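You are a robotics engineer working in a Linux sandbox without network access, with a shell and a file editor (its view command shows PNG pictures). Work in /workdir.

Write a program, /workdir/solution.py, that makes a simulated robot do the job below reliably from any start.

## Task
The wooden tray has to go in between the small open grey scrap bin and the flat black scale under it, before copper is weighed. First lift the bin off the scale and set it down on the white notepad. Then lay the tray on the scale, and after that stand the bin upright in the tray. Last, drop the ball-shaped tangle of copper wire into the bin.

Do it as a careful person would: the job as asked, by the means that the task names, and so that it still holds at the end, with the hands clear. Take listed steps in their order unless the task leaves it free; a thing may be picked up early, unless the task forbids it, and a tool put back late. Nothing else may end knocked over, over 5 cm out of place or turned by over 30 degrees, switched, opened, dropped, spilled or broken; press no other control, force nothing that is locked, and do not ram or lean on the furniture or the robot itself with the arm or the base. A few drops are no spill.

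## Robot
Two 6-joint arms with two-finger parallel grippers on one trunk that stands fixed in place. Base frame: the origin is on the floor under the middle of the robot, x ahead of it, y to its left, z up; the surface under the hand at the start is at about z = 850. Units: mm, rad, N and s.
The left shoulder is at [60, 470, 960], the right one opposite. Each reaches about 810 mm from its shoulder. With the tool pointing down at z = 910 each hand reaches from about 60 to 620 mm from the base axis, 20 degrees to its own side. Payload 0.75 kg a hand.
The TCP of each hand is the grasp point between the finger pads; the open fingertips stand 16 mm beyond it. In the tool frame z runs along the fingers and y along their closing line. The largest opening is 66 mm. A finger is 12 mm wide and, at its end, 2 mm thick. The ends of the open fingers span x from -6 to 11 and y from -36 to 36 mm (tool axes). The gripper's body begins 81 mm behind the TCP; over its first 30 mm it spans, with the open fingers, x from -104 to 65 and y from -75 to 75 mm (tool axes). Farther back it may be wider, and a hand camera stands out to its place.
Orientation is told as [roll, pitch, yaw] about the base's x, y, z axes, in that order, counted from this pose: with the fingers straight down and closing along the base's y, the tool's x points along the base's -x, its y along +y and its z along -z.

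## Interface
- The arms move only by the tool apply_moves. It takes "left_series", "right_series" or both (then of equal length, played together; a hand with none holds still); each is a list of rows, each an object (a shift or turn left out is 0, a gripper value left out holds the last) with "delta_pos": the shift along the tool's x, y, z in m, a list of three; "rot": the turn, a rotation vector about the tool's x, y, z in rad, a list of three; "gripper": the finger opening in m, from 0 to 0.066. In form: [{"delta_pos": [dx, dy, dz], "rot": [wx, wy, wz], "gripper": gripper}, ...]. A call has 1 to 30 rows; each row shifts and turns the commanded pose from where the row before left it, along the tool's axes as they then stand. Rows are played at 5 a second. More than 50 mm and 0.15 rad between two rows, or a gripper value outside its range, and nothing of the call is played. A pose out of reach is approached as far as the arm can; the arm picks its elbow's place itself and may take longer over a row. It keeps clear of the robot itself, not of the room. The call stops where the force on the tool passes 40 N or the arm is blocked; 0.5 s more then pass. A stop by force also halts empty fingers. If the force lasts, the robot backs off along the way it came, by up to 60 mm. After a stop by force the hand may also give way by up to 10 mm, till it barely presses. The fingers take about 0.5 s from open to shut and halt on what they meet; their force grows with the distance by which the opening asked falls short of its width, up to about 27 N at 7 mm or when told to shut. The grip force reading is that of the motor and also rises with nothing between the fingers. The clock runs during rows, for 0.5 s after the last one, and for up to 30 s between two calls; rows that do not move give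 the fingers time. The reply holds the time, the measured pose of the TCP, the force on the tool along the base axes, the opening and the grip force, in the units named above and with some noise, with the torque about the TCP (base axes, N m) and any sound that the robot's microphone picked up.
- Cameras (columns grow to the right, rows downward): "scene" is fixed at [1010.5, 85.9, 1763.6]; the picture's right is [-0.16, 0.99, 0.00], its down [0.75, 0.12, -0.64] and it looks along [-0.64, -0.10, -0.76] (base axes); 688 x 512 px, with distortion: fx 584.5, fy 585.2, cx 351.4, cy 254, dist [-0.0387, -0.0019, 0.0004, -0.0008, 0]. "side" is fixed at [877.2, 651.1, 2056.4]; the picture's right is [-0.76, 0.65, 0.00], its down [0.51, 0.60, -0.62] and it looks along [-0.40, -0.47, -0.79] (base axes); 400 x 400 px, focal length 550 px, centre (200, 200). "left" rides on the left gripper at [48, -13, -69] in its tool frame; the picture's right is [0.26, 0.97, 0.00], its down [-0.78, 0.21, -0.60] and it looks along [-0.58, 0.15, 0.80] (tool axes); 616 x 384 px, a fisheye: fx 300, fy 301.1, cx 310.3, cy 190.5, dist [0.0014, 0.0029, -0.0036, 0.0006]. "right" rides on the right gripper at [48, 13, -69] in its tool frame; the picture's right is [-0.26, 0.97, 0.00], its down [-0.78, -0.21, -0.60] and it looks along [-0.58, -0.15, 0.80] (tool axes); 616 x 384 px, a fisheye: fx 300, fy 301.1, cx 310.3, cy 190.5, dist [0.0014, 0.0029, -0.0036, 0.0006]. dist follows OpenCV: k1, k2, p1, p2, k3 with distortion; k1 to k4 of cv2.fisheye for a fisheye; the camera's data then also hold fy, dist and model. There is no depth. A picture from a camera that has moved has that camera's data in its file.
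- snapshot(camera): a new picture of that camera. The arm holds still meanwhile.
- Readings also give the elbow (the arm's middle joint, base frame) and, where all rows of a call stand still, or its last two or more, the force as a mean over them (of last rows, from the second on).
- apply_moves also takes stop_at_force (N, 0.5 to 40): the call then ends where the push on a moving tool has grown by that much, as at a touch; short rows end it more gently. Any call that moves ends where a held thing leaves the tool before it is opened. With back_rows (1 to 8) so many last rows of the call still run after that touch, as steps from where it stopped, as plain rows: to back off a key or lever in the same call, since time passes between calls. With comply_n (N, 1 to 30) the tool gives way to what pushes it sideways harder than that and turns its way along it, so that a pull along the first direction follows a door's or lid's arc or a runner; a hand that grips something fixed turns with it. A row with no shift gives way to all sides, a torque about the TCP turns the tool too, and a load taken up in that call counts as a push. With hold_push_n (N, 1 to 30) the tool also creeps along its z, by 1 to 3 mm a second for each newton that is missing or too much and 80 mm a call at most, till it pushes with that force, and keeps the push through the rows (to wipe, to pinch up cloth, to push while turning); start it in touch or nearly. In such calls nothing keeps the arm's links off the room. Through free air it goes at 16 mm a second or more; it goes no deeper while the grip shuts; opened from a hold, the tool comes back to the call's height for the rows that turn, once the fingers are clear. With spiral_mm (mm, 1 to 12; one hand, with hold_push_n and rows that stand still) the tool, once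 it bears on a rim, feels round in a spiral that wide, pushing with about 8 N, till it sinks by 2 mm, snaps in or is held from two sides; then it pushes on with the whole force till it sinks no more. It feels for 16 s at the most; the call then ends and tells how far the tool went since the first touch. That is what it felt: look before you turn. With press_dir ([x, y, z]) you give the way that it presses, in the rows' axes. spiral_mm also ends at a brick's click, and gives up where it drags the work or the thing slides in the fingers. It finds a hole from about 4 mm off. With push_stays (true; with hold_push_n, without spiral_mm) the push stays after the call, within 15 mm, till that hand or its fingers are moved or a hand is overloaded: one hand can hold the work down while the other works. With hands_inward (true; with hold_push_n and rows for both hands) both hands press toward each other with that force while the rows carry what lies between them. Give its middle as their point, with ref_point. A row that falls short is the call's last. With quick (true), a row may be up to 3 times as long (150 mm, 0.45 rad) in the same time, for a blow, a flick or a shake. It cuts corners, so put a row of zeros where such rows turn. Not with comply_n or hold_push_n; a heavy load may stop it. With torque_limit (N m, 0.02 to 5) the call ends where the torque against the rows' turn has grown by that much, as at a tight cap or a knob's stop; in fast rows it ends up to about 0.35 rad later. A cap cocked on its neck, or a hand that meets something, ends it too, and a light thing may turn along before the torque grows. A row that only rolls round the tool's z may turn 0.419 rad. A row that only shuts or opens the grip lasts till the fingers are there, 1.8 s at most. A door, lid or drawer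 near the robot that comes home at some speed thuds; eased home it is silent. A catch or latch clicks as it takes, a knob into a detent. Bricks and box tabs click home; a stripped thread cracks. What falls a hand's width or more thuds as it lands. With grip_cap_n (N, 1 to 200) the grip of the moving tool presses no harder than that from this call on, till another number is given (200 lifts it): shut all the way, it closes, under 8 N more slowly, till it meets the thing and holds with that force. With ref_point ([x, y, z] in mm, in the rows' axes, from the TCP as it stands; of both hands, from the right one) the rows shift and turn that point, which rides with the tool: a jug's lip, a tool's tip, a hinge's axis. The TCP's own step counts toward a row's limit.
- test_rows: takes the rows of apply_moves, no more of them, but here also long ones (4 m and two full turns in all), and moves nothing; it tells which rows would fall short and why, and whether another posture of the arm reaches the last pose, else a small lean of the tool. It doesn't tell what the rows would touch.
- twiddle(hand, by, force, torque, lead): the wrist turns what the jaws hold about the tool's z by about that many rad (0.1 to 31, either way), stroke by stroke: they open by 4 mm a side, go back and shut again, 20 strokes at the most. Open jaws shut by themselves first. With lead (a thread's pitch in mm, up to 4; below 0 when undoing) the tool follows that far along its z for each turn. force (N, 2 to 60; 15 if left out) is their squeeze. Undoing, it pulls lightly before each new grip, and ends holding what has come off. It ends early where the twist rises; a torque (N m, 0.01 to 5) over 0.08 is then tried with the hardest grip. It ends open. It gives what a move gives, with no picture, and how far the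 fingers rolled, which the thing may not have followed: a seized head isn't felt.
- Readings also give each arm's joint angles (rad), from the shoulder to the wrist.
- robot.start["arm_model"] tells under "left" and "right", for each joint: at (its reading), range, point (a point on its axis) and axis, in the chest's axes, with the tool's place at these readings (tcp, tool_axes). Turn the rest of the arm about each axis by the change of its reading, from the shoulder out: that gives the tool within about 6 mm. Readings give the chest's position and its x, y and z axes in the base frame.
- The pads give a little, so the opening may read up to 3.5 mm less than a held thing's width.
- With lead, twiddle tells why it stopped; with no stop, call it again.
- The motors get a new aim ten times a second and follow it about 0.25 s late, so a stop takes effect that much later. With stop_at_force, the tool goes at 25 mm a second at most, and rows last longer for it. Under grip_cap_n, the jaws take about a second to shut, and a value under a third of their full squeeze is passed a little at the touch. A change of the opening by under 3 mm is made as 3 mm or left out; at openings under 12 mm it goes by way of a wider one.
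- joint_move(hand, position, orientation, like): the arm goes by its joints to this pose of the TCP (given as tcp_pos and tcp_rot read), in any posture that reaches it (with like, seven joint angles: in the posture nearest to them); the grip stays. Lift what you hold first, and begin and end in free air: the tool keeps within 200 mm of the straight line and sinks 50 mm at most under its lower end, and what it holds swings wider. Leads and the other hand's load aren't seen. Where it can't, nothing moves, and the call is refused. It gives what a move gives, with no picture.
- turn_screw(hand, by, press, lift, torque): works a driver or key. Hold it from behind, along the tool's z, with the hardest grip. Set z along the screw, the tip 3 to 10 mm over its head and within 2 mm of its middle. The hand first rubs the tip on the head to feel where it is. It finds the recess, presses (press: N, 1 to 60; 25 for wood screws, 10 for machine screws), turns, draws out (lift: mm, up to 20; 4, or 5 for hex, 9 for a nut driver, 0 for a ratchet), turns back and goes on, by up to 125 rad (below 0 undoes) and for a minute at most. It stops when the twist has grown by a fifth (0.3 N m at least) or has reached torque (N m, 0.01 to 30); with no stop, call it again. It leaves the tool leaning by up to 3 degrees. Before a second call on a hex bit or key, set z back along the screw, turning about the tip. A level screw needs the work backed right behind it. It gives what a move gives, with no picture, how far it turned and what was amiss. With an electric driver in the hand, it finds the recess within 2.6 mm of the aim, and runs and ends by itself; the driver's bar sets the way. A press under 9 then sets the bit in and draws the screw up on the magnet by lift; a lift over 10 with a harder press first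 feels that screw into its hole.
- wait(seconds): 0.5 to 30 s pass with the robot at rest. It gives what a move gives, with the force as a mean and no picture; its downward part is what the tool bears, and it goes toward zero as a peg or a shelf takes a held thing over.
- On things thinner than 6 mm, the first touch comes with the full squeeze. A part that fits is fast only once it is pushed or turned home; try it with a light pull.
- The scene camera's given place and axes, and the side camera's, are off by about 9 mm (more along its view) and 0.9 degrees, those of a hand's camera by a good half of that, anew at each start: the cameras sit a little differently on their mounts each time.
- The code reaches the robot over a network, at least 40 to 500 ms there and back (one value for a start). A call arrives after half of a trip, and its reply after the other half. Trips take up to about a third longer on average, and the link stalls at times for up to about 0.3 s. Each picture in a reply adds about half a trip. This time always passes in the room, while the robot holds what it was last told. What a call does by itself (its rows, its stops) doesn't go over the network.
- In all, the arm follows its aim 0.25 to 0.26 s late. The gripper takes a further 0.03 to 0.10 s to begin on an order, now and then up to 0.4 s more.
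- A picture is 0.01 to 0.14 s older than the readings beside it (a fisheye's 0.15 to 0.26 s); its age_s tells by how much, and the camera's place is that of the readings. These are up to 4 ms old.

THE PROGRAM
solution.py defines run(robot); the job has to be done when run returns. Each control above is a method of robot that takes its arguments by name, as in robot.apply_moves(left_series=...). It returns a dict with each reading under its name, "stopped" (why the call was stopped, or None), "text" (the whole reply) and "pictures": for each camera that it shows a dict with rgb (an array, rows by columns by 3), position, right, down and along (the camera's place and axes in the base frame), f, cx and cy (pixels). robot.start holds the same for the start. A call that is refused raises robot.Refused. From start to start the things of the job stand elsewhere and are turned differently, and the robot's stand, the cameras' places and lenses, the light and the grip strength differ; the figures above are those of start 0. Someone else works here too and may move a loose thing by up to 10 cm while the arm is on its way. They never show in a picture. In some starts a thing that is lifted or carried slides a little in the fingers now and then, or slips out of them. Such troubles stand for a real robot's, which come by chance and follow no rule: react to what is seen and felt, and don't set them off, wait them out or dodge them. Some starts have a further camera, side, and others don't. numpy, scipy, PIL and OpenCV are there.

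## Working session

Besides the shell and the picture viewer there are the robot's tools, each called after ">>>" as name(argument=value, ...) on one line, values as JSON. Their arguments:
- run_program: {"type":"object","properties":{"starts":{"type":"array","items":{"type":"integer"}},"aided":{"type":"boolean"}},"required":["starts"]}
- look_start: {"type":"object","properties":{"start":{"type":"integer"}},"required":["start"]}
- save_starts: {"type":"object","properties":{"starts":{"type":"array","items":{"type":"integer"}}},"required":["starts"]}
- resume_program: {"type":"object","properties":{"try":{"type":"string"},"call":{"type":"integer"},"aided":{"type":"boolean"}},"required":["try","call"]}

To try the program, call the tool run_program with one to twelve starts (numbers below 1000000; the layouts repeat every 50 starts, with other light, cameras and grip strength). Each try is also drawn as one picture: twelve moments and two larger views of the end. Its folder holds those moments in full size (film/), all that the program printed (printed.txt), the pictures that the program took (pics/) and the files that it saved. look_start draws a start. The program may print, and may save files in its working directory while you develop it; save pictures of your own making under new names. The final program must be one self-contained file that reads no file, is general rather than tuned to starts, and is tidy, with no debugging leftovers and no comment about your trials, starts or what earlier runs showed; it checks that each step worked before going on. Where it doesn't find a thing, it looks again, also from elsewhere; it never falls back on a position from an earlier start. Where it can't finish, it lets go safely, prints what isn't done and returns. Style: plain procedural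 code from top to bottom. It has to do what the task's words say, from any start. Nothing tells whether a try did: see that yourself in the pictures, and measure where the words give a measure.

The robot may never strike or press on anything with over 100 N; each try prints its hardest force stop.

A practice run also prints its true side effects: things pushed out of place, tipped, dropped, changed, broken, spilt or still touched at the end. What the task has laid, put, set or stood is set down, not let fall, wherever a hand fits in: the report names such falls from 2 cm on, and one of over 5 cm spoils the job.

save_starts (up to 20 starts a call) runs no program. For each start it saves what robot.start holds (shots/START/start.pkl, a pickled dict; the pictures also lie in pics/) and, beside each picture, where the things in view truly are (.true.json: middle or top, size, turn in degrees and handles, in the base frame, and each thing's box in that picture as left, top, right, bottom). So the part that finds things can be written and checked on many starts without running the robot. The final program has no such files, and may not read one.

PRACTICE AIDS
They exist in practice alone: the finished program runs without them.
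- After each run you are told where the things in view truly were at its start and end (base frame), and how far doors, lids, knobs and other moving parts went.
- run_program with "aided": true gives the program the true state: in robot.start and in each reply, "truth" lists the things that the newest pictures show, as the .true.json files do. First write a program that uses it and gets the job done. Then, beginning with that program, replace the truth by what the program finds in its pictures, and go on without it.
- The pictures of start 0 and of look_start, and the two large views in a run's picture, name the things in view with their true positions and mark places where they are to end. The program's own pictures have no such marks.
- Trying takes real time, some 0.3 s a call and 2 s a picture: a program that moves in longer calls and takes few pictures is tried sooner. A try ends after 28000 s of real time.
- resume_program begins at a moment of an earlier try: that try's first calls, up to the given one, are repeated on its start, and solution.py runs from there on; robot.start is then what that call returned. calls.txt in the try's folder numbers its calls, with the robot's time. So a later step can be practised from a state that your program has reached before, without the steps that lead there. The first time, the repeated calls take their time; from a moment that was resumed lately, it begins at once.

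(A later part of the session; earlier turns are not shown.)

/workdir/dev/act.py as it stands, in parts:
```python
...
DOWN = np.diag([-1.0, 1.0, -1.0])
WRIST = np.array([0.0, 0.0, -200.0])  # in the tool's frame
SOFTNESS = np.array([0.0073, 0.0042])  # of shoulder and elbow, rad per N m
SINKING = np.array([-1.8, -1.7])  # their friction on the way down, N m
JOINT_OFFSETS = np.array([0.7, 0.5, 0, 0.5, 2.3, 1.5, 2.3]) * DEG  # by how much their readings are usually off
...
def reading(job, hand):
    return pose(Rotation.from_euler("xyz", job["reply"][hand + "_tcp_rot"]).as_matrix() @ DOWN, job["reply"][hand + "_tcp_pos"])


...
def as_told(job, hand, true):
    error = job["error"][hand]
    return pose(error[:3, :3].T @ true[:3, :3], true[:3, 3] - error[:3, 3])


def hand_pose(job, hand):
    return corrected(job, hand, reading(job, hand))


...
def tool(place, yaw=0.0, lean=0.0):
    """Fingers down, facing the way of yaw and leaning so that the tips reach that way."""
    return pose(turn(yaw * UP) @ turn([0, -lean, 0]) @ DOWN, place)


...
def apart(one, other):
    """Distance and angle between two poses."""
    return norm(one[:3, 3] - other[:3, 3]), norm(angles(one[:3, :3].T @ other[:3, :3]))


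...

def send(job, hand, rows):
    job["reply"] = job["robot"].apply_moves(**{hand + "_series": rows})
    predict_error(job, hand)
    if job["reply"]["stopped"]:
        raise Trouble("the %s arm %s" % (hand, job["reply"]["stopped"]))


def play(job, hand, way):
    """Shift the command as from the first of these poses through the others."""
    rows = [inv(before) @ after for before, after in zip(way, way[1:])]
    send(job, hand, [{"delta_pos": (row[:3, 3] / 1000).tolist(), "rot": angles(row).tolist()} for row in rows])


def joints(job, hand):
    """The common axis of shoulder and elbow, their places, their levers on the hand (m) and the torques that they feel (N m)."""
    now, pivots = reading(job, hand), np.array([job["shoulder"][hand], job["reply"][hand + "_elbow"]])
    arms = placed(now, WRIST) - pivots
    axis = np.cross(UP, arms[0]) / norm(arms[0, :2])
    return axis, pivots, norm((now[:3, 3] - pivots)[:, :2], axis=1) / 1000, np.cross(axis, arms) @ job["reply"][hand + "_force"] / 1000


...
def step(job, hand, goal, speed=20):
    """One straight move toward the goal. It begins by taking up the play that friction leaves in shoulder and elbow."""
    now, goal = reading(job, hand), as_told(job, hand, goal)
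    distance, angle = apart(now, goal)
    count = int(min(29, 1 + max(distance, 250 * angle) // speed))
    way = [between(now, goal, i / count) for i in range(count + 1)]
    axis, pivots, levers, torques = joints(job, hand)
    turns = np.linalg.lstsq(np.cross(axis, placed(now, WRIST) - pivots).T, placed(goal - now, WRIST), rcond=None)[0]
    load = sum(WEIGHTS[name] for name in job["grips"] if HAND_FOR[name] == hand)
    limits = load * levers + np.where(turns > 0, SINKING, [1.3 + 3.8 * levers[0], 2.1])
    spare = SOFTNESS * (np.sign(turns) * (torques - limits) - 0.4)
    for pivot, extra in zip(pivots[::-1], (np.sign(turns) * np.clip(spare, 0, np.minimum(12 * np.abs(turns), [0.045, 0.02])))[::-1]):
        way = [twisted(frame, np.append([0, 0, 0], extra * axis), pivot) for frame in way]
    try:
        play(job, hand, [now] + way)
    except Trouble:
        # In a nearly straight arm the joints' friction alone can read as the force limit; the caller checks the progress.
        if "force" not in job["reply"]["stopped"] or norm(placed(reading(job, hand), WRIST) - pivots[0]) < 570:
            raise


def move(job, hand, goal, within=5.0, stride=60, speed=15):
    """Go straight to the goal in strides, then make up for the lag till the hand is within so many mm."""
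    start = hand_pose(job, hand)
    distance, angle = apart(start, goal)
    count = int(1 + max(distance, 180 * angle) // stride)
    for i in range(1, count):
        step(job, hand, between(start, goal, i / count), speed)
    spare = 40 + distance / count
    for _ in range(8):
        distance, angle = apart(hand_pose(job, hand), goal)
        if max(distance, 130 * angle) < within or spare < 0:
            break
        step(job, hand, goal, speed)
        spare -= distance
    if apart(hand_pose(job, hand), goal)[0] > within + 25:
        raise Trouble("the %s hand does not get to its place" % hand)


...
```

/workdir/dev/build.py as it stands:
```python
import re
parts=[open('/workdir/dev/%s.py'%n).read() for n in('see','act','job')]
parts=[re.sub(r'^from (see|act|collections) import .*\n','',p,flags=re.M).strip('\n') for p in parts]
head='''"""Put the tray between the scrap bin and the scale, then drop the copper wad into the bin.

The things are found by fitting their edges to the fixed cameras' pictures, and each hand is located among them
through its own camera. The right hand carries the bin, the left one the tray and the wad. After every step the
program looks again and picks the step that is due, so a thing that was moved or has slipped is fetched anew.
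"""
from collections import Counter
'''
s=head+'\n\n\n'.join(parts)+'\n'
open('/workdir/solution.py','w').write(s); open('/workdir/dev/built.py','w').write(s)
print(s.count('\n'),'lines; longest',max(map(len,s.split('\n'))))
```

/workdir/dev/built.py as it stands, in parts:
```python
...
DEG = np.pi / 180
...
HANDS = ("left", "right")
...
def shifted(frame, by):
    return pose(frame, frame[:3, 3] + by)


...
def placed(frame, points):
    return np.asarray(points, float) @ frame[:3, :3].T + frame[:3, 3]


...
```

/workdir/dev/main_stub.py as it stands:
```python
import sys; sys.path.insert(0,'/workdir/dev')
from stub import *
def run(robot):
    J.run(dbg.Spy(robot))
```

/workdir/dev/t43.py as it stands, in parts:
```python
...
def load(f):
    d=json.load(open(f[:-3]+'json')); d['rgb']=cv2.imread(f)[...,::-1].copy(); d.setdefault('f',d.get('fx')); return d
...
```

```bash
cd /workdir; cat > solution.py <<'E'
import sys; sys.path.insert(0,'/workdir/dev')
import pickle, numpy as np
import act, job as J
from act import *
np.set_printoptions(precision=1,suppress=True,linewidth=200)
def run(robot):
    st=pickle.load(open('/workdir/shots/41/start.pkl','rb'))
    job={"robot":robot,"reply":robot.start,"grips":{},"error":{h:np.eye(4) for h in HANDS},"sightings":{h:[] for h in HANDS},
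         "shoulder":{h:np.add(st["chest position"],st["arm_model"][h]["point"][1]) for h in HANDS}}
    h='right'
    def L(): return norm(placed(reading(job,h),WRIST)-job['shoulder'][h])
    def show(tag):
        r=job['reply']; print(tag,'L %.1f'%L(),np.array(r[h+'_tcp_pos']),np.degrees(r[h+'_tcp_rot']),'el %.3f'%r[h+'_joint angles'][3],'F %.0f'%norm(r[h+'_force']),'tq',joints(job,h)[3],'STOP' if r['stopped'] else '')
    base=tool([415,0,1060],0,33*DEG)
    def at(l):
        w=placed(base,WRIST)-job['shoulder'][h]; out=norm(w[:2])
        return shifted(base,np.append(w[:2]/out*(np.sqrt(l*l-w[2]**2)-out),0))
    for l,sp in[(570,15),(570,15),(585,15),(592,15),(592,15),(585,4),(578,4),(592,15),(570,15),(592,30),(560,30),(596,30),(596,15),(590,4),(560,10),(596,30),(596,15),(540,45),(540,15)]:
        try: step(job,h,at(l),sp)
        except Trouble as t: print('T',t)
        show('%d/%d'%(l,sp))
E
```

```text
(no output)
```

>>> resume_program(try="051_start41", call=18)

```text
start 41: the program ran to its end; ended at 74 s after 19 calls; force stops 0; side effects: none; picture: runs/062_start41/film.png
truly, at the start (base frame, mm): parts bin middle [460.0, 90.0, 931.0], turned 90.0 degrees; notepad middle [417.0, -131.0, 854.0], turned -108.0 degrees; wooden tray middle [399.0, 413.0, 865.0], turned -82.0 degrees; kitchen scale pan top [458.0, 90.0, 868.0], turned -90.0 degrees; wooden tray top [399.0, 413.0, 858.0], turned -82.0 degrees; tangled copper wad middle [654.0, 144.0, 886.0], turned 1.0 degrees; parts bin top [460.0, 90.0, 873.0], turned 90.0 degrees; kitchen scale middle [440.0, 90.0, 859.0], turned -90.0 degrees; steel rule middle [624.0, -414.0, 851.0], turned 122.0 degrees
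truly, at the end (base frame, mm): parts bin middle [460.0, 90.0, 931.0], turned 90.0 degrees; notepad middle [417.0, -131.0, 854.0], turned -108.0 degrees; wooden tray middle [399.0, 413.0, 865.0], turned -82.0 degrees; kitchen scale pan top [458.0, 90.0, 868.0], turned -90.0 degrees; wooden tray top [399.0, 413.0, 858.0], turned -82.0 degrees; tangled copper wad middle [654.0, 144.0, 886.0], turned 1.0 degrees; parts bin top [460.0, 90.0, 873.0], turned 90.0 degrees; kitchen scale tare button middle [354.0, 35.0, 868.0], slid to 1.1 (shut 0.0, open 2.0); kitchen scale middle [440.0, 90.0, 859.0], turned -90.0 degrees; varnish tin lid middle [600.0, -160.0, 857.0], turned 90.0 degrees; spliced lead middle [600.0, 30.0, 853.0], turned 102.0 degrees; copper wire hank middle [622.0, 390.0, 858.0], turned 42.0 degrees
truly, parts that move: kitchen scale tare button slides from 0 (shut) to 2 (open) mm: 1.1 at the start, 1.1 to 1.1 on the way, 1.1 at the end
570/15 L 570.2 [ 403.4  -24.4 1059.2] [ -0.4 -33.1   0.3] el 0.881 F 27 tq [-2.2  1.6] 
570/15 L 570.7 [ 402.9  -22.6 1059.1] [ -0.1 -33.3  -0.1] el 0.881 F 32 tq [ 4.  -1.2] 
585/15 L 584.5 [ 408.7   -8.8 1061.7] [  0.4 -33.1  -0.4] el 0.723 F 32 tq [-1.5  1.8] 
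592/15 L 592.2 [ 413.8   -1.6 1059.9] [ -0.1 -32.9   0.4] el 0.623 F 34 tq [-2.   1.1] 
592/15 L 592.3 [ 413.4   -2.1 1061. ] [  0.  -32.8   0.2] el 0.616 F 7 tq [-0.4  0.3] 
585/4 L 585.2 [ 410.3   -8.4 1055.8] [ -0.3 -32.5   0.2] el 0.716 F 37 tq [ 4.4 -0.6] 
578/4 L 577.8 [ 408.4  -17.4 1059.1] [ -0.3 -33.3  -0.3] el 0.803 F 34 tq [ 3.8 -1.1] 
592/15 L 591.6 [ 414.6   -3.1 1063.9] [  0.5 -33.5  -0.5] el 0.628 F 34 tq [-2.1  1.1] 
570/15 L 569.5 [ 401.3  -23.8 1058.1] [ -0.3 -32.8   0.3] el 0.890 F 31 tq [ 3.4 -1.5] 
592/30 L 592.1 [ 412.7   -1.5 1065.6] [  0.8 -33.3  -0.3] el 0.621 F 31 tq [-2.1  0.9] 
560/30 L 562.6 [ 396.4  -30.9 1059.8] [ -0.1 -32.6   0.4] el 0.955 F 30 tq [ 3.6 -1.5] 
596/30 L 595.9 [ 417.2    2.3 1062.4] [  0.5 -33.5  -0.3] el 0.557 F 36 tq [-2.8  0.5] 
596/15 L 596.3 [ 417.7    1.6 1063. ] [  0.4 -33.4  -0.3] el 0.543 F 20 tq [-1.7  0.2] 
590/4 L 590.7 [ 413.8   -4.6 1055.9] [ -0.8 -32.6   0.3] el 0.644 F 20 tq [4.  0.7] 
560/10 L 560.7 [ 396.5  -35.1 1059.5] [ -0.5 -32.7  -0.1] el 0.970 F 30 tq [ 4.1 -1.2] 
596/30 L 595.9 [ 415.8    2.9 1062.6] [  0.8 -33.2  -0.4] el 0.557 F 32 tq [-1.6  1. ] 
596/15 L 597.2 [ 416.7    3.6 1062.1] [  0.3 -33.2   0.1] el 0.534 F 14 tq [-2.1 -0.3] 
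540/45 L 540.0 [ 385.5  -54.7 1061.1] [  0.  -32.9   0.1] el 1.138 F 24 tq [ 3.3 -1.5] 
540/15 L 538.1 [ 384.9  -56.  1059.8] [ -0.2 -32.9   0.3] el 1.148 F 13 tq [-2.4  0.5]
```

```bash
cd /workdir; python3 - <<'E'
p='dev/act.py'; s=open(p).read()
def rep(a,b):
    global s
    assert s.count(a)==1,(a,s.count(a)); s=s.replace(a,b)
rep('''WRIST = np.array([0.0, 0.0, -200.0])  # in the tool's frame
''','''WRIST = np.array([0.0, 0.0, -200.0])  # in the tool's frame
REACH = 594  # from shoulder to wrist; beyond it the elbow is too straight to be steered
''')
rep('''def send(job, hand, rows):''','''def drawn_in(job, hand, told):
    """The pose, drawn in toward the shoulder as far as needed to keep the wrist within reach."""
    wrist = placed(told, WRIST) - job["shoulder"][hand]
    share = np.sqrt(REACH ** 2 - wrist[2] ** 2) / norm(wrist[:2])
    return shifted(told, min(0, share - 1) * wrist * [1, 1, 0])


def send(job, hand, rows):''')
rep('''    rows = [inv(before) @ after for before, after in zip(way, way[1:])]
''','''    way = way[:1] + [drawn_in(job, hand, frame) for frame in way[1:]]
    rows = [inv(before) @ after for before, after in zip(way, way[1:])]
''')
rep('''    now, goal = reading(job, hand), as_told(job, hand, goal)
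''','''    now, goal = reading(job, hand), drawn_in(job, hand, as_told(job, hand, goal))
''')
rep('''        distance, angle = apart(hand_pose(job, hand), goal)
        if max(distance, 130''','''        distance, angle = apart(reading(job, hand), drawn_in(job, hand, as_told(job, hand, goal)))
        if max(distance, 130''')
open(p,'w').write(s)
E
python3 dev/build.py; diff dev/built_051.py solution.py; cp dev/main_stub.py solution.py
```

```text
1340 lines; longest 137
421a422
> REACH = 594  # from shoulder to wrist; beyond it the elbow is too straight to be steered
506a508,514
> def drawn_in(job, hand, told):
>     """The pose, drawn in toward the shoulder as far as needed to keep the wrist within reach."""
>     wrist = placed(told, WRIST) - job["shoulder"][hand]
>     share = np.sqrt(REACH ** 2 - wrist[2] ** 2) / norm(wrist[:2])
>     return shifted(told, min(0, share - 1) * wrist * [1, 1, 0])
> 
> 
515a524
>     way = way[:1] + [drawn_in(job, hand, frame) for frame in way[1:]]
536c545
<     now, goal = reading(job, hand), as_told(job, hand, goal)
---
>     now, goal = reading(job, hand), drawn_in(job, hand, as_told(job, hand, goal))
564c573
<         distance, angle = apart(hand_pose(job, hand), goal)
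---
>         distance, angle = apart(reading(job, hand), drawn_in(job, hand, as_told(job, hand, goal)))
```

>>> run_program(starts=[41,91,141,191,92,164,187,116], aided=true)

```text
start 41: the program ran to its end; ended at 550 s after 314 calls; force stops 1, the hardest at 40 N; side effects: none; picture: runs/063_start41/film.png
truly, at the start (base frame, mm): parts bin middle [460.0, 90.0, 931.0], turned 90.0 degrees; notepad middle [417.0, -131.0, 854.0], turned -108.0 degrees; wooden tray middle [399.0, 413.0, 865.0], turned -82.0 degrees; kitchen scale pan top [458.0, 90.0, 868.0], turned -90.0 degrees; wooden tray top [399.0, 413.0, 858.0], turned -82.0 degrees; tangled copper wad middle [654.0, 144.0, 886.0], turned 1.0 degrees; parts bin top [460.0, 90.0, 873.0], turned 90.0 degrees; kitchen scale middle [440.0, 90.0, 859.0], turned -90.0 degrees; steel rule middle [624.0, -414.0, 851.0], turned 122.0 degrees
truly, at the end (base frame, mm): parts bin middle [466.0, 88.0, 938.0], turned 180.0 degrees; notepad middle [417.0, -131.0, 854.0], turned -108.0 degrees; wooden tray middle [467.0, 91.0, 883.0], turned -90.0 degrees; kitchen scale pan top [458.0, 90.0, 868.0], turned -90.0 degrees; wooden tray top [467.0, 91.0, 876.0], turned -90.0 degrees; tangled copper wad middle [479.0, 129.0, 916.0], turned 40.0 degrees; parts bin top [466.0, 88.0, 880.0], turned 180.0 degrees; kitchen scale middle [440.0, 90.0, 859.0], turned -90.0 degrees; kitchen scale tare button middle [354.0, 35.0, 869.0], slid to -0.0 (shut 0.0, open 2.0); varnish tin lid middle [600.0, -160.0, 857.0], turned 90.0 degrees; copper wire hank middle [622.0, 390.0, 858.0], turned 42.0 degrees
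truly, parts that move: kitchen scale tare button slides from 0 (shut) to 2 (open) mm: -0 at the start, -0 to -0 on the way, -0 at the end; small red pliers handle turns from 0 (shut) to 32 (open) degrees: 0 at the start, 0 to 0 on the way, 0 at the end
The job is done.

start 91: the program ran to its end; ended at 498 s after 324 calls; force stops 3, the hardest at 40 N; side effects: none; picture: runs/063_start91/film.png
truly, at the start (base frame, mm): parts bin middle [460.0, 90.0, 931.0], turned 90.0 degrees; notepad middle [417.0, -131.0, 854.0], turned -108.0 degrees; wooden tray middle [399.0, 413.0, 865.0], turned -82.0 degrees; kitchen scale pan top [458.0, 90.0, 868.0], turned -90.0 degrees; wooden tray top [399.0, 413.0, 858.0], turned -82.0 degrees; tangled copper wad middle [654.0, 144.0, 886.0], turned 1.0 degrees; parts bin top [460.0, 90.0, 873.0], turned 90.0 degrees; kitchen scale middle [440.0, 90.0, 859.0], turned -90.0 degrees; steel rule middle [624.0, -414.0, 851.0], turned 122.0 degrees
truly, at the end (base frame, mm): parts bin middle [468.0, 89.0, 938.0], turned 180.0 degrees; notepad middle [416.0, -131.0, 854.0], turned -108.0 degrees; wooden tray middle [468.0, 89.0, 883.0], turned -90.0 degrees; kitchen scale pan top [458.0, 90.0, 868.0], turned -90.0 degrees; wooden tray top [468.0, 89.0, 876.0], turned -90.0 degrees; tangled copper wad middle [457.0, 147.0, 916.0], turned 6.0 degrees; parts bin top [468.0, 89.0, 880.0], turned 180.0 degrees; kitchen scale middle [440.0, 90.0, 859.0], turned -90.0 degrees; kitchen scale tare button middle [354.0, 35.0, 869.0], slid to -0.0 (shut 0.0, open 2.0)
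truly, parts that move: kitchen scale tare button slides from 0 (shut) to 2 (open) mm: -0 at the start, -0 to -0 on the way, -0 at the end; small red pliers handle turns from 0 (shut) to 32 (open) degrees: 0 at the start, 0 to 0 on the way, 0 at the end
Trouble: the right arm stopped in row 4 (right hand): the held thing left the tool; the commanded pose is now the measured one
The job is done.

start 141: the program ran to its end; ended at 419 s after 268 calls; force stops 0; side effects: none; picture: runs/063_start141/film.png
truly, at the start (base frame, mm): parts bin middle [460.0, 90.0, 931.0], turned 90.0 degrees; notepad middle [417.0, -131.0, 854.0], turned -108.0 degrees; wooden tray middle [399.0, 413.0, 865.0], turned -82.0 degrees; kitchen scale pan top [458.0, 90.0, 868.0], turned -90.0 degrees; wooden tray top [399.0, 413.0, 858.0], turned -82.0 degrees; tangled copper wad middle [654.0, 144.0, 886.0], turned 1.0 degrees; parts bin top [460.0, 90.0, 873.0], turned 90.0 degrees; kitchen scale middle [440.0, 90.0, 859.0], turned -90.0 degrees; steel rule middle [624.0, -414.0, 851.0], turned 122.0 degrees
truly, at the end (base frame, mm): parts bin middle [466.0, 89.0, 938.0], turned 180.0 degrees; notepad middle [417.0, -131.0, 854.0], turned -108.0 degrees; wooden tray middle [467.0, 90.0, 883.0], turned -90.0 degrees; kitchen scale pan top [458.0, 90.0, 868.0], turned -90.0 degrees; tangled copper wad middle [435.0, 155.0, 916.0], turned 33.0 degrees; parts bin top [466.0, 89.0, 880.0], turned 180.0 degrees; kitchen scale middle [440.0, 90.0, 859.0], turned -90.0 degrees; kitchen scale tare button middle [354.0, 35.0, 869.0], slid to -0.0 (shut 0.0, open 2.0); copper wire hank middle [622.0, 390.0, 858.0], turned 42.0 degrees; varnish tin lid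 middle [600.0, -160.0, 857.0], turned 90.0 degrees
truly, parts that move: kitchen scale tare button slides from 0 (shut) to 2 (open) mm: 1.1 at the start, -0 to 1.1 on the way, -0 at the end; small red pliers handle turns from 0 (shut) to 32 (open) degrees: 0 at the start, 0 to 0 on the way, 0 at the end
The job is done.

start 191: the program ran to its end; ended at 576 s after 322 calls; force stops 2, the hardest at 40 N; side effects: none; picture: runs/063_start191/film.png
truly, at the start (base frame, mm): parts bin middle [460.0, 90.0, 931.0], turned 90.0 degrees; notepad middle [417.0, -131.0, 854.0], turned -108.0 degrees; wooden tray middle [399.0, 413.0, 865.0], turned -82.0 degrees; kitchen scale pan top [458.0, 90.0, 868.0], turned -90.0 degrees; wooden tray top [399.0, 413.0, 858.0], turned -82.0 degrees; tangled copper wad middle [654.0, 144.0, 886.0], turned 1.0 degrees; parts bin top [460.0, 90.0, 873.0], turned 90.0 degrees; kitchen scale middle [440.0, 90.0, 859.0], turned -90.0 degrees; steel rule middle [624.0, -414.0, 851.0], turned 122.0 degrees
truly, at the end (base frame, mm): parts bin middle [465.0, 88.0, 938.0], turned -180.0 degrees; notepad middle [417.0, -131.0, 854.0], turned -108.0 degrees; wooden tray middle [468.0, 91.0, 883.0], turned -90.0 degrees; tangled copper wad middle [448.0, 143.0, 916.0], turned 72.0 degrees; kitchen scale middle [440.0, 90.0, 859.0], turned -90.0 degrees; kitchen scale tare button middle [354.0, 35.0, 869.0], slid to -0.0 (shut 0.0, open 2.0); copper wire hank middle [622.0, 390.0, 858.0], turned 42.0 degrees; varnish tin lid middle [600.0, -160.0, 857.0], turned 90.0 degrees
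truly, parts that move: kitchen scale tare button slides from 0 (shut) to 2 (open) mm: 1.1 at the start, -0 to 1.1 on the way, -0 at the end; small red pliers handle turns from 0 (shut) to 32 (open) degrees: 0 at the start, 0 to 0 on the way, 0 at the end
The job is done.

start 92: the program ran to its end; ended at 569 s after 317 calls; force stops 0; side effects: none; picture: runs/063_start92/film.png
truly, at the start (base frame, mm): parts bin middle [460.0, -10.0, 931.0], turned 90.0 degrees; notepad middle [365.0, -228.0, 854.0], turned -95.0 degrees; wooden tray middle [406.0, 263.0, 865.0], turned 95.0 degrees; kitchen scale pan top [458.0, -10.0, 868.0], turned -90.0 degrees; wooden tray top [406.0, 263.0, 858.0], turned 95.0 degrees; tangled copper wad middle [650.0, 67.0, 886.0], turned -9.0 degrees; parts bin top [460.0, -10.0, 873.0], turned 90.0 degrees; kitchen scale middle [440.0, -10.0, 859.0], turned -90.0 degrees; steel rule middle [624.0, -514.0, 851.0], turned 122.0 degrees
truly, at the end (base frame, mm): parts bin middle [466.0, -9.0, 938.0], turned -179.0 degrees; notepad middle [365.0, -228.0, 854.0], turned -95.0 degrees; wooden tray middle [467.0, -10.0, 883.0], turned 90.0 degrees; wooden tray top [467.0, -10.0, 876.0], turned 90.0 degrees; tangled copper wad middle [436.0, 53.0, 928.0], turned 53.0 degrees; parts bin top [466.0, -9.0, 880.0], turned -179.0 degrees; kitchen scale tare button middle [354.0, -65.0, 869.0], slid to -0.0 (shut 0.0, open 2.0); varnish tin lid middle [600.0, -260.0, 857.0], turned 90.0 degrees; kitchen scale middle [440.0, -10.0, 859.0], turned -90.0 degrees; copper wire hank middle [622.0, 290.0, 858.0], turned 42.0 degrees; green scrap carton middle [674.0, 354.0, 915.0], turned 51.0 degrees
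truly, parts that move: kitchen scale tare button slides from 0 (shut) to 2 (open) mm: -0 at the start, -0 to -0 on the way, -0 at the end
The job is done.

start 164: the program ran to its end; ended at 442 s after 298 calls; force stops 0; side effects: none; picture: runs/063_start164/film.png
truly, at the start (base frame, mm): parts bin middle [460.0, -60.0, 931.0], turned 90.0 degrees; notepad middle [365.0, -306.0, 854.0], turned 114.0 degrees; wooden tray middle [367.0, 246.0, 865.0], turned 73.0 degrees; kitchen scale pan top [458.0, -60.0, 868.0], turned -90.0 degrees; wooden tray top [367.0, 246.0, 858.0], turned 73.0 degrees; tangled copper wad middle [629.0, 76.0, 886.0], turned 102.0 degrees; parts bin top [460.0, -60.0, 873.0], turned 90.0 degrees; kitchen scale middle [440.0, -60.0, 859.0], turned -90.0 degrees
truly, at the end (base frame, mm): parts bin middle [466.0, -68.0, 938.0], turned 180.0 degrees; notepad middle [365.0, -306.0, 854.0], turned 114.0 degrees; wooden tray middle [468.0, -68.0, 883.0], turned 90.0 degrees; tangled copper wad middle [491.0, -38.0, 916.0], turned 53.0 degrees; kitchen scale tare button middle [354.0, -115.0, 869.0], slid to -0.0 (shut 0.0, open 2.0); kitchen scale middle [440.0, -60.0, 859.0], turned -90.0 degrees; varnish tin lid middle [600.0, -310.0, 857.0], turned 90.0 degrees; copper wire hank middle [622.0, 240.0, 858.0], turned 42.0 degrees; green scrap carton middle [674.0, 304.0, 915.0], turned 51.0 degrees
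truly, parts that move: kitchen scale tare button slides from 0 (shut) to 2 (open) mm: -0 at the start, -0 to -0 on the way, -0 at the end; small red pliers handle turns from 0 (shut) to 32 (open) degrees: 0 at the start, 0 to 0 on the way, 0 at the end
The job is done.

start 187: the program ran to its end; ended at 507 s after 313 calls; force stops 0; side effects: none; picture: runs/063_start187/film.png
truly, at the start (base frame, mm): parts bin middle [510.0, -60.0, 931.0], turned 90.0 degrees; notepad middle [434.0, -301.0, 854.0], turned -7.0 degrees; wooden tray middle [449.0, 236.0, 865.0], turned -85.0 degrees; kitchen scale pan top [508.0, -60.0, 868.0], turned -90.0 degrees; wooden tray top [449.0, 236.0, 858.0], turned -85.0 degrees; tangled copper wad middle [653.0, 86.0, 886.0], turned 174.0 degrees; parts bin top [510.0, -60.0, 873.0], turned 90.0 degrees; kitchen scale middle [490.0, -60.0, 859.0], turned -90.0 degrees
truly, at the end (base frame, mm): parts bin middle [518.0, -83.0, 938.0], turned 179.0 degrees; notepad middle [434.0, -301.0, 854.0], turned -7.0 degrees; wooden tray middle [519.0, -79.0, 883.0], turned -90.0 degrees; tangled copper wad middle [526.0, -44.0, 916.0], turned -157.0 degrees; kitchen scale tare button middle [404.0, -115.0, 869.0], slid to -0.0 (shut 0.0, open 2.0); kitchen scale middle [490.0, -60.0, 859.0], turned -90.0 degrees
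truly, parts that move: kitchen scale tare button slides from 0 (shut) to 2 (open) mm: -0 at the start, -0 to -0 on the way, -0 at the end; small red pliers handle turns from 0 (shut) to 32 (open) degrees: 0 at the start, 0 to 0 on the way, 0 at the end
The job is done.

start 116: the program ran to its end; ended at 476 s after 340 calls; force stops 0; side effects: none; picture: runs/063_start116/film.png
truly, at the start (base frame, mm): parts bin middle [510.0, 40.0, 931.0], turned 90.0 degrees; notepad middle [406.0, -212.0, 854.0], turned 85.0 degrees; wooden tray middle [430.0, 331.0, 865.0], turned 109.0 degrees; kitchen scale pan top [508.0, 40.0, 868.0], turned -90.0 degrees; wooden tray top [430.0, 331.0, 858.0], turned 109.0 degrees; tangled copper wad middle [697.0, 158.0, 886.0], turned 174.0 degrees; parts bin top [510.0, 40.0, 873.0], turned 90.0 degrees; kitchen scale middle [490.0, 40.0, 859.0], turned -90.0 degrees
truly, at the end (base frame, mm): parts bin middle [514.0, 24.0, 938.0], turned -179.0 degrees; notepad middle [406.0, -212.0, 854.0], turned 85.0 degrees; wooden tray middle [516.0, 20.0, 883.0], turned 90.0 degrees; kitchen scale pan top [508.0, 40.0, 868.0], turned -90.0 degrees; tangled copper wad middle [539.0, 57.0, 916.0], turned -126.0 degrees; kitchen scale tare button middle [404.0, -15.0, 869.0], slid to -0.0 (shut 0.0, open 2.0); kitchen scale middle [490.0, 40.0, 859.0], turned -90.0 degrees
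truly, parts that move: kitchen scale tare button slides from 0 (shut) to 2 (open) mm: 1.1 at the start, -0 to 1.4 on the way, -0 at the end; small red pliers handle turns from 0 (shut) to 32 (open) degrees: 0 at the start, 0 to 0 on the way, 0 at the end
The job is done.
```

```bash
cd /workdir; python3 dev/t52.py 63 588; for s in 41 91 191; do echo == $s; grep -n -B3 -A3 'passed its limit' runs/063_start$s/dbg.txt | cut -c1-175; done
```

```text
063_start141 bin_to_pad/travel/r n1 L597 F34; bin_to_pad/lower/r n3 L594 F26; bin_to_pad/after/r n1 L592 F36
063_start164 turn_wad/travel/l n1 L594 F35
063_start191 bin_to_pad/travel/r n1 L597 F32; bin_to_pad/lower/r n6 L595 F38; bin_to_pad/after/r n3 L595 F38; bin_to_pad/hover/r n1 L589 F25; take_wad/travel/l n1 L589 F30
063_start41 bin_to_pad/travel/r n1 L595 F33; bin_to_pad/lower/r n4 L595 F33; bin_to_pad/after/r n1 L592 F29; take_wad/travel/l n1 L589 F32
063_start91 bin_to_pad/travel/r n1 L596 F35; bin_to_pad/lower/r n3 L595 F36; bin_to_pad/after/r n5 L592 F33
== 41
== 91
== 191
```

```bash
cd /workdir; for s in 41 91 191; do echo == $s; grep -n -i 'stop\|limit' runs/063_start$s/dbg.txt | cut -c1-250; done; sed -n 26,75p runs/063_start191/dbg.txt | cut -c1-170
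```

```text
== 41
== 91
285:! bin_to_tray Trouble('the right arm stopped in row 4 (right hand): the held thing left the tool; the commanded pose is now the measured one')
== 191
< update True  | bin [470.4  79.5 930.8] y0.4 t0.0 (e [ 0.2  0.3 -0.1] -0 T0)
< update True  | tray [406.5 400.7 865. ] y99.0 t0.0 (e [-0.1 -1.   0.1] 1 T0)
< update True  | wad [663.8 134.6 886. ] y90.4 t0.0 (e [ 0.  -0.2  0.1] -1 T0)
> bin_to_pad
> take_by_rim bin .
> fingers right 44
  #16 t53.1 r n4 [ 289.5 -308.9 1127.8] [-0.2 -7.6  0.2] cmd [0. 0. 0.] miss [ 0.3  0.1 -0.4] p-4.7 g43.9/0 F[-2  0 -1]
< fingers 43.9
> travel right [ 421.     7.2 1039.1] 975.0
  #17 t55.2 r n5 [ 332.  -202.2 1098.1] [ -2.2 -15.9   0.8] cmd [ 43.6 109.1 -28.9] miss [ 0.5 -1.1 -0.6] p1.2 g43.9/0 F[ -9 -12  -7]
  #18 t57.2 r n6 [ 375.5  -92.1 1070.7] [ -3.4 -26.    1.7] cmd [ 42.4 110.5 -27.2] miss [ 1.1 -0.4 -0.2] p1.0 g43.9/0 F[ -8 -17  -7]
  #19 t59.1 r n5 [ 411.     8.3 1044.4] [ -4.7 -35.    2.8] cmd [ 34.2  97.5 -27.4] miss [-4.7 -9.4  1.2] p-0.8 g43.9/0 F[-13 -27 -11]
  snap 23 scene side right
< update True  | bin [470.6  79.  930.8] y0.6 t0.0 (e [ 0.3 -0.2 -0.1] 0 T0)
< hand right True [  6.2 -13.   -6.9] [2.6 1.9 1.1] by [-1.2 -2.  -1.9]
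> lower right [421.3   6.5 984.1] 0
  #24 t71.0 r n5 [ 410.2   12.2 1038.1] [ -3.  -35.2   1.2] cmd [-1.1  0.2  7.9] miss [-4.9 -7.3  6.3] p-5.3 g43.9/0 F[10 23  8]
  #25 t72.9 r n5 [ 411.6   15.  1031.1] [ -2.5 -35.2   1.3] cmd [  3.1   3.3 -24.6] miss [-3.7 -4.6  5. ] p1.3 g43.9/0 F[2 7 8]
  #26 t74.7 r n5 [ 414.    17.6 1025.1] [ -2.  -35.3   0.7] cmd [ 2.8  2.8 -6.9] miss [-1.4 -2.1  6. ] p0.8 g43.9/0 F[-2 -4  2]
  #27 t76.6 r n5 [ 415.7   19.7 1018. ] [ -2.5 -35.2   1. ] cmd [ 1.4  2.3 -8.2] miss [ 0.4 -0.1  4.9] p1.7 g43.9/0 F[1 6 7]
  #28 t78.5 r n5 [ 416.5   19.  1009.1] [ -3.1 -35.2   1.2] cmd [-1.5 -2.2 14.2] miss [ 1.2 -0.8  3.1] p-6.5 g43.9/0 F[ 0  0 -4]
  #29 t80.4 r n5 [415.7  18.6 993.6] [ -4.1 -34.8   2.1] cmd [ -1.8  -0.5 -10.9] miss [ 0.3 -1.4 -3.5] p-10.6 g43.9/0 F[16 34  5]
  #30 t81.9 r n3 [415.4  18.7 991.2] [ -4.  -34.7   2. ] cmd [-0.3  1.2 -5.3] miss [-0.2 -1.5  1.6] p-7.2 g43.9/0 F[ 6 12  0]
< lower -0.10618944699410804
> fingers right 0
  #31 t83.8 r n4 [414.9  20.  990. ] [ -3.3 -35.1   1.8] cmd [0. 0. 0.] miss [-0.5  1.3 -1.2] p-7.6 g2.5/33 F[ 6 11 -1]
< fingers 2.5
  #32 t85.5 r n4 [ 412.9   16.6 1009.5] [ -4.5 -34.5   2.8] cmd [ 0.3 -1.7 15.7] miss [-2.6 -2.2 -5.7] p-5.1 g2.5/33 F[-11 -22 -12]
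  #33 t86.7 r n2 [ 413.4   16.6 1019.5] [ -3.8 -34.4   1.7] cmd [ 1.7  0.5 -0.2] miss [-1.9 -1.7  4.5] p-2.4 g2.5/33 F[-16 -32 -14]
  #34 t88.0 r n2 [ 413.4   16.6 1014.2] [ -4.1 -34.2   2. ] cmd [-0.7 -3.3 12.8] miss [-1.6 -1.5 -0.7] p-11.4 g2.5/33 F[14 31  4]
> see_held bin
  snap 38 scene side right
< see_held [-49.4 -72.8 114. ]  | bin [468.2  72.7 951.3] y-0.1 t3.5 (e [-0.1 -0.5 -0.6] 0 T3)
> hover bin [470.6  79.  892. ] 7
  #39 t93.4 r n3 [ 414.2   14.5 1004.3] [ -4.  -34.1   2.1] cmd [ 2.3  2.2 -2.5] miss [-1.8 -4.5 -8.6] p-1.8 g2.5/33 F[-10 -22  -8]
  #40 t95.0 r n3 [ 411.7   14.2 1003.1] [ -3.1 -34.    2.4] cmd [ 0.6  1.7 28.6] miss [-4.5 -5.  -9.9] p-2.1 g2.5/33 F[-10 -20  -8]
  #41 t96.5 r n3 [ 413.8   18.5 1009.4] [ -1.3 -34.7   1.6] cmd [ 3.9  3.4 33. ] miss [-2.7 -0.8 -3.4] p-10.0 g2.5/33 F[ -3  -5 -10]
  #42 t97.8 r n2 [ 417.7   20.7 1011.8] [  0.2 -35.1   0.8] cmd [2.5 0.6 4.6] miss [ 1.3  1.5 -0.9] p-13.0 g2.5/33 F[10 21 -2]
> see_held bin
  snap 46 scene side right
< see_held [-47.9 -72.8 115.7]  | bin [471.1  81.3 954.1] y0.7 t0.9 (e [-2.1  0.1 -2.8] 0 T1)
> hover bin [456.1   2.3 891.6] 14
  #47 t103.2 r n4 [ 411.8   -5.1 1010.2] [  0.3 -34.7   0.7] cmd [ -5.4 -27.1  -1.7] miss [-1.3  0.6 -2.3] p-13.6 g2.5/33 F[13 31  2]
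  #48 t104.8 r n4 [ 408.3  -32.2 1013.5] [  0.2 -35.2   0.7] cmd [ -3.1 -26.7   2.6] miss [-0.4 -0.4  0.7] p-13.6 g2.5/33 F[13 26  1]
  #49 t106.5 r n4 [ 404.8  -58.5 1014.7] [  0.3 -35.1   1.2] cmd [ -4.3 -25.8  -0.4] miss [ 0.8 -0.5  1.6] p-13.5 g2.5/33 F[11 23  0]
> see_held bin
  snap 53 scene side right
< see_held [-50.1 -72.1 114.8]  | bin [458.8  -0.3 957.4] y0.3 t0.9 (e [-0.  -0.4 -1.6] -0 T1)
< update True  | pad [ 428.9 -141.3  854. ] y-17.7 t0.0 (e [-0.2  0.8  0.1] -0 T0)
> hover bin [ 427.8 -146.2  892. ] 14
```

```bash
cd /workdir; cat > dev/t53.py <<'E'
import re,glob,numpy as np
n=0
for f in sorted(glob.glob('/workdir/runs/*/dbg.txt')):
    if int(f.split('/')[3][:3])<25: continue
    n+=1; last={}; touched=set(); out=[]
    for l in open(f):
        m=re.match(r'> (take_by_rim (\w+)|turn_wad|take_wad)',l)
        if m: cur=m[2] or 'wad'
        if l.startswith('> lower'): touched.add(locals().get('cur'))
        if l.startswith(('< update','< calibrate_fixed')):
            for name,p in re.findall(r'\| (\w+) \[([^\]]*)\]',l):
                p=np.array(p.split(),float)
                if name in last and name not in touched and np.linalg.norm(p-last[name])>20: out.append((name,np.round(p-last[name]).astype(int).tolist()))
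                last[name]=p
    if out: print(f.split('/')[3],out)
print(n,'logs')
E
python3 dev/t53.py
```

```text
032_start26 [('tray', [31, 79, 0])]
032_start28 [('tray', [-31, -55, 0])]
034_start68 [('wad', [7, -25, 0]), ('wad', [-10, 36, 0]), ('wad', [10, -41, 0])]
039_start110 [('tray', [6, -83, 0])]
042_start187 [('tray', [36, 63, 0])]
063_start187 [('tray', [31, -49, 0])]
063_start91 [('tray', [26, 44, 0])]
63 logs
```

```bash
cd /workdir; python3 dev/build.py
```

```text
1340 lines; longest 137
```

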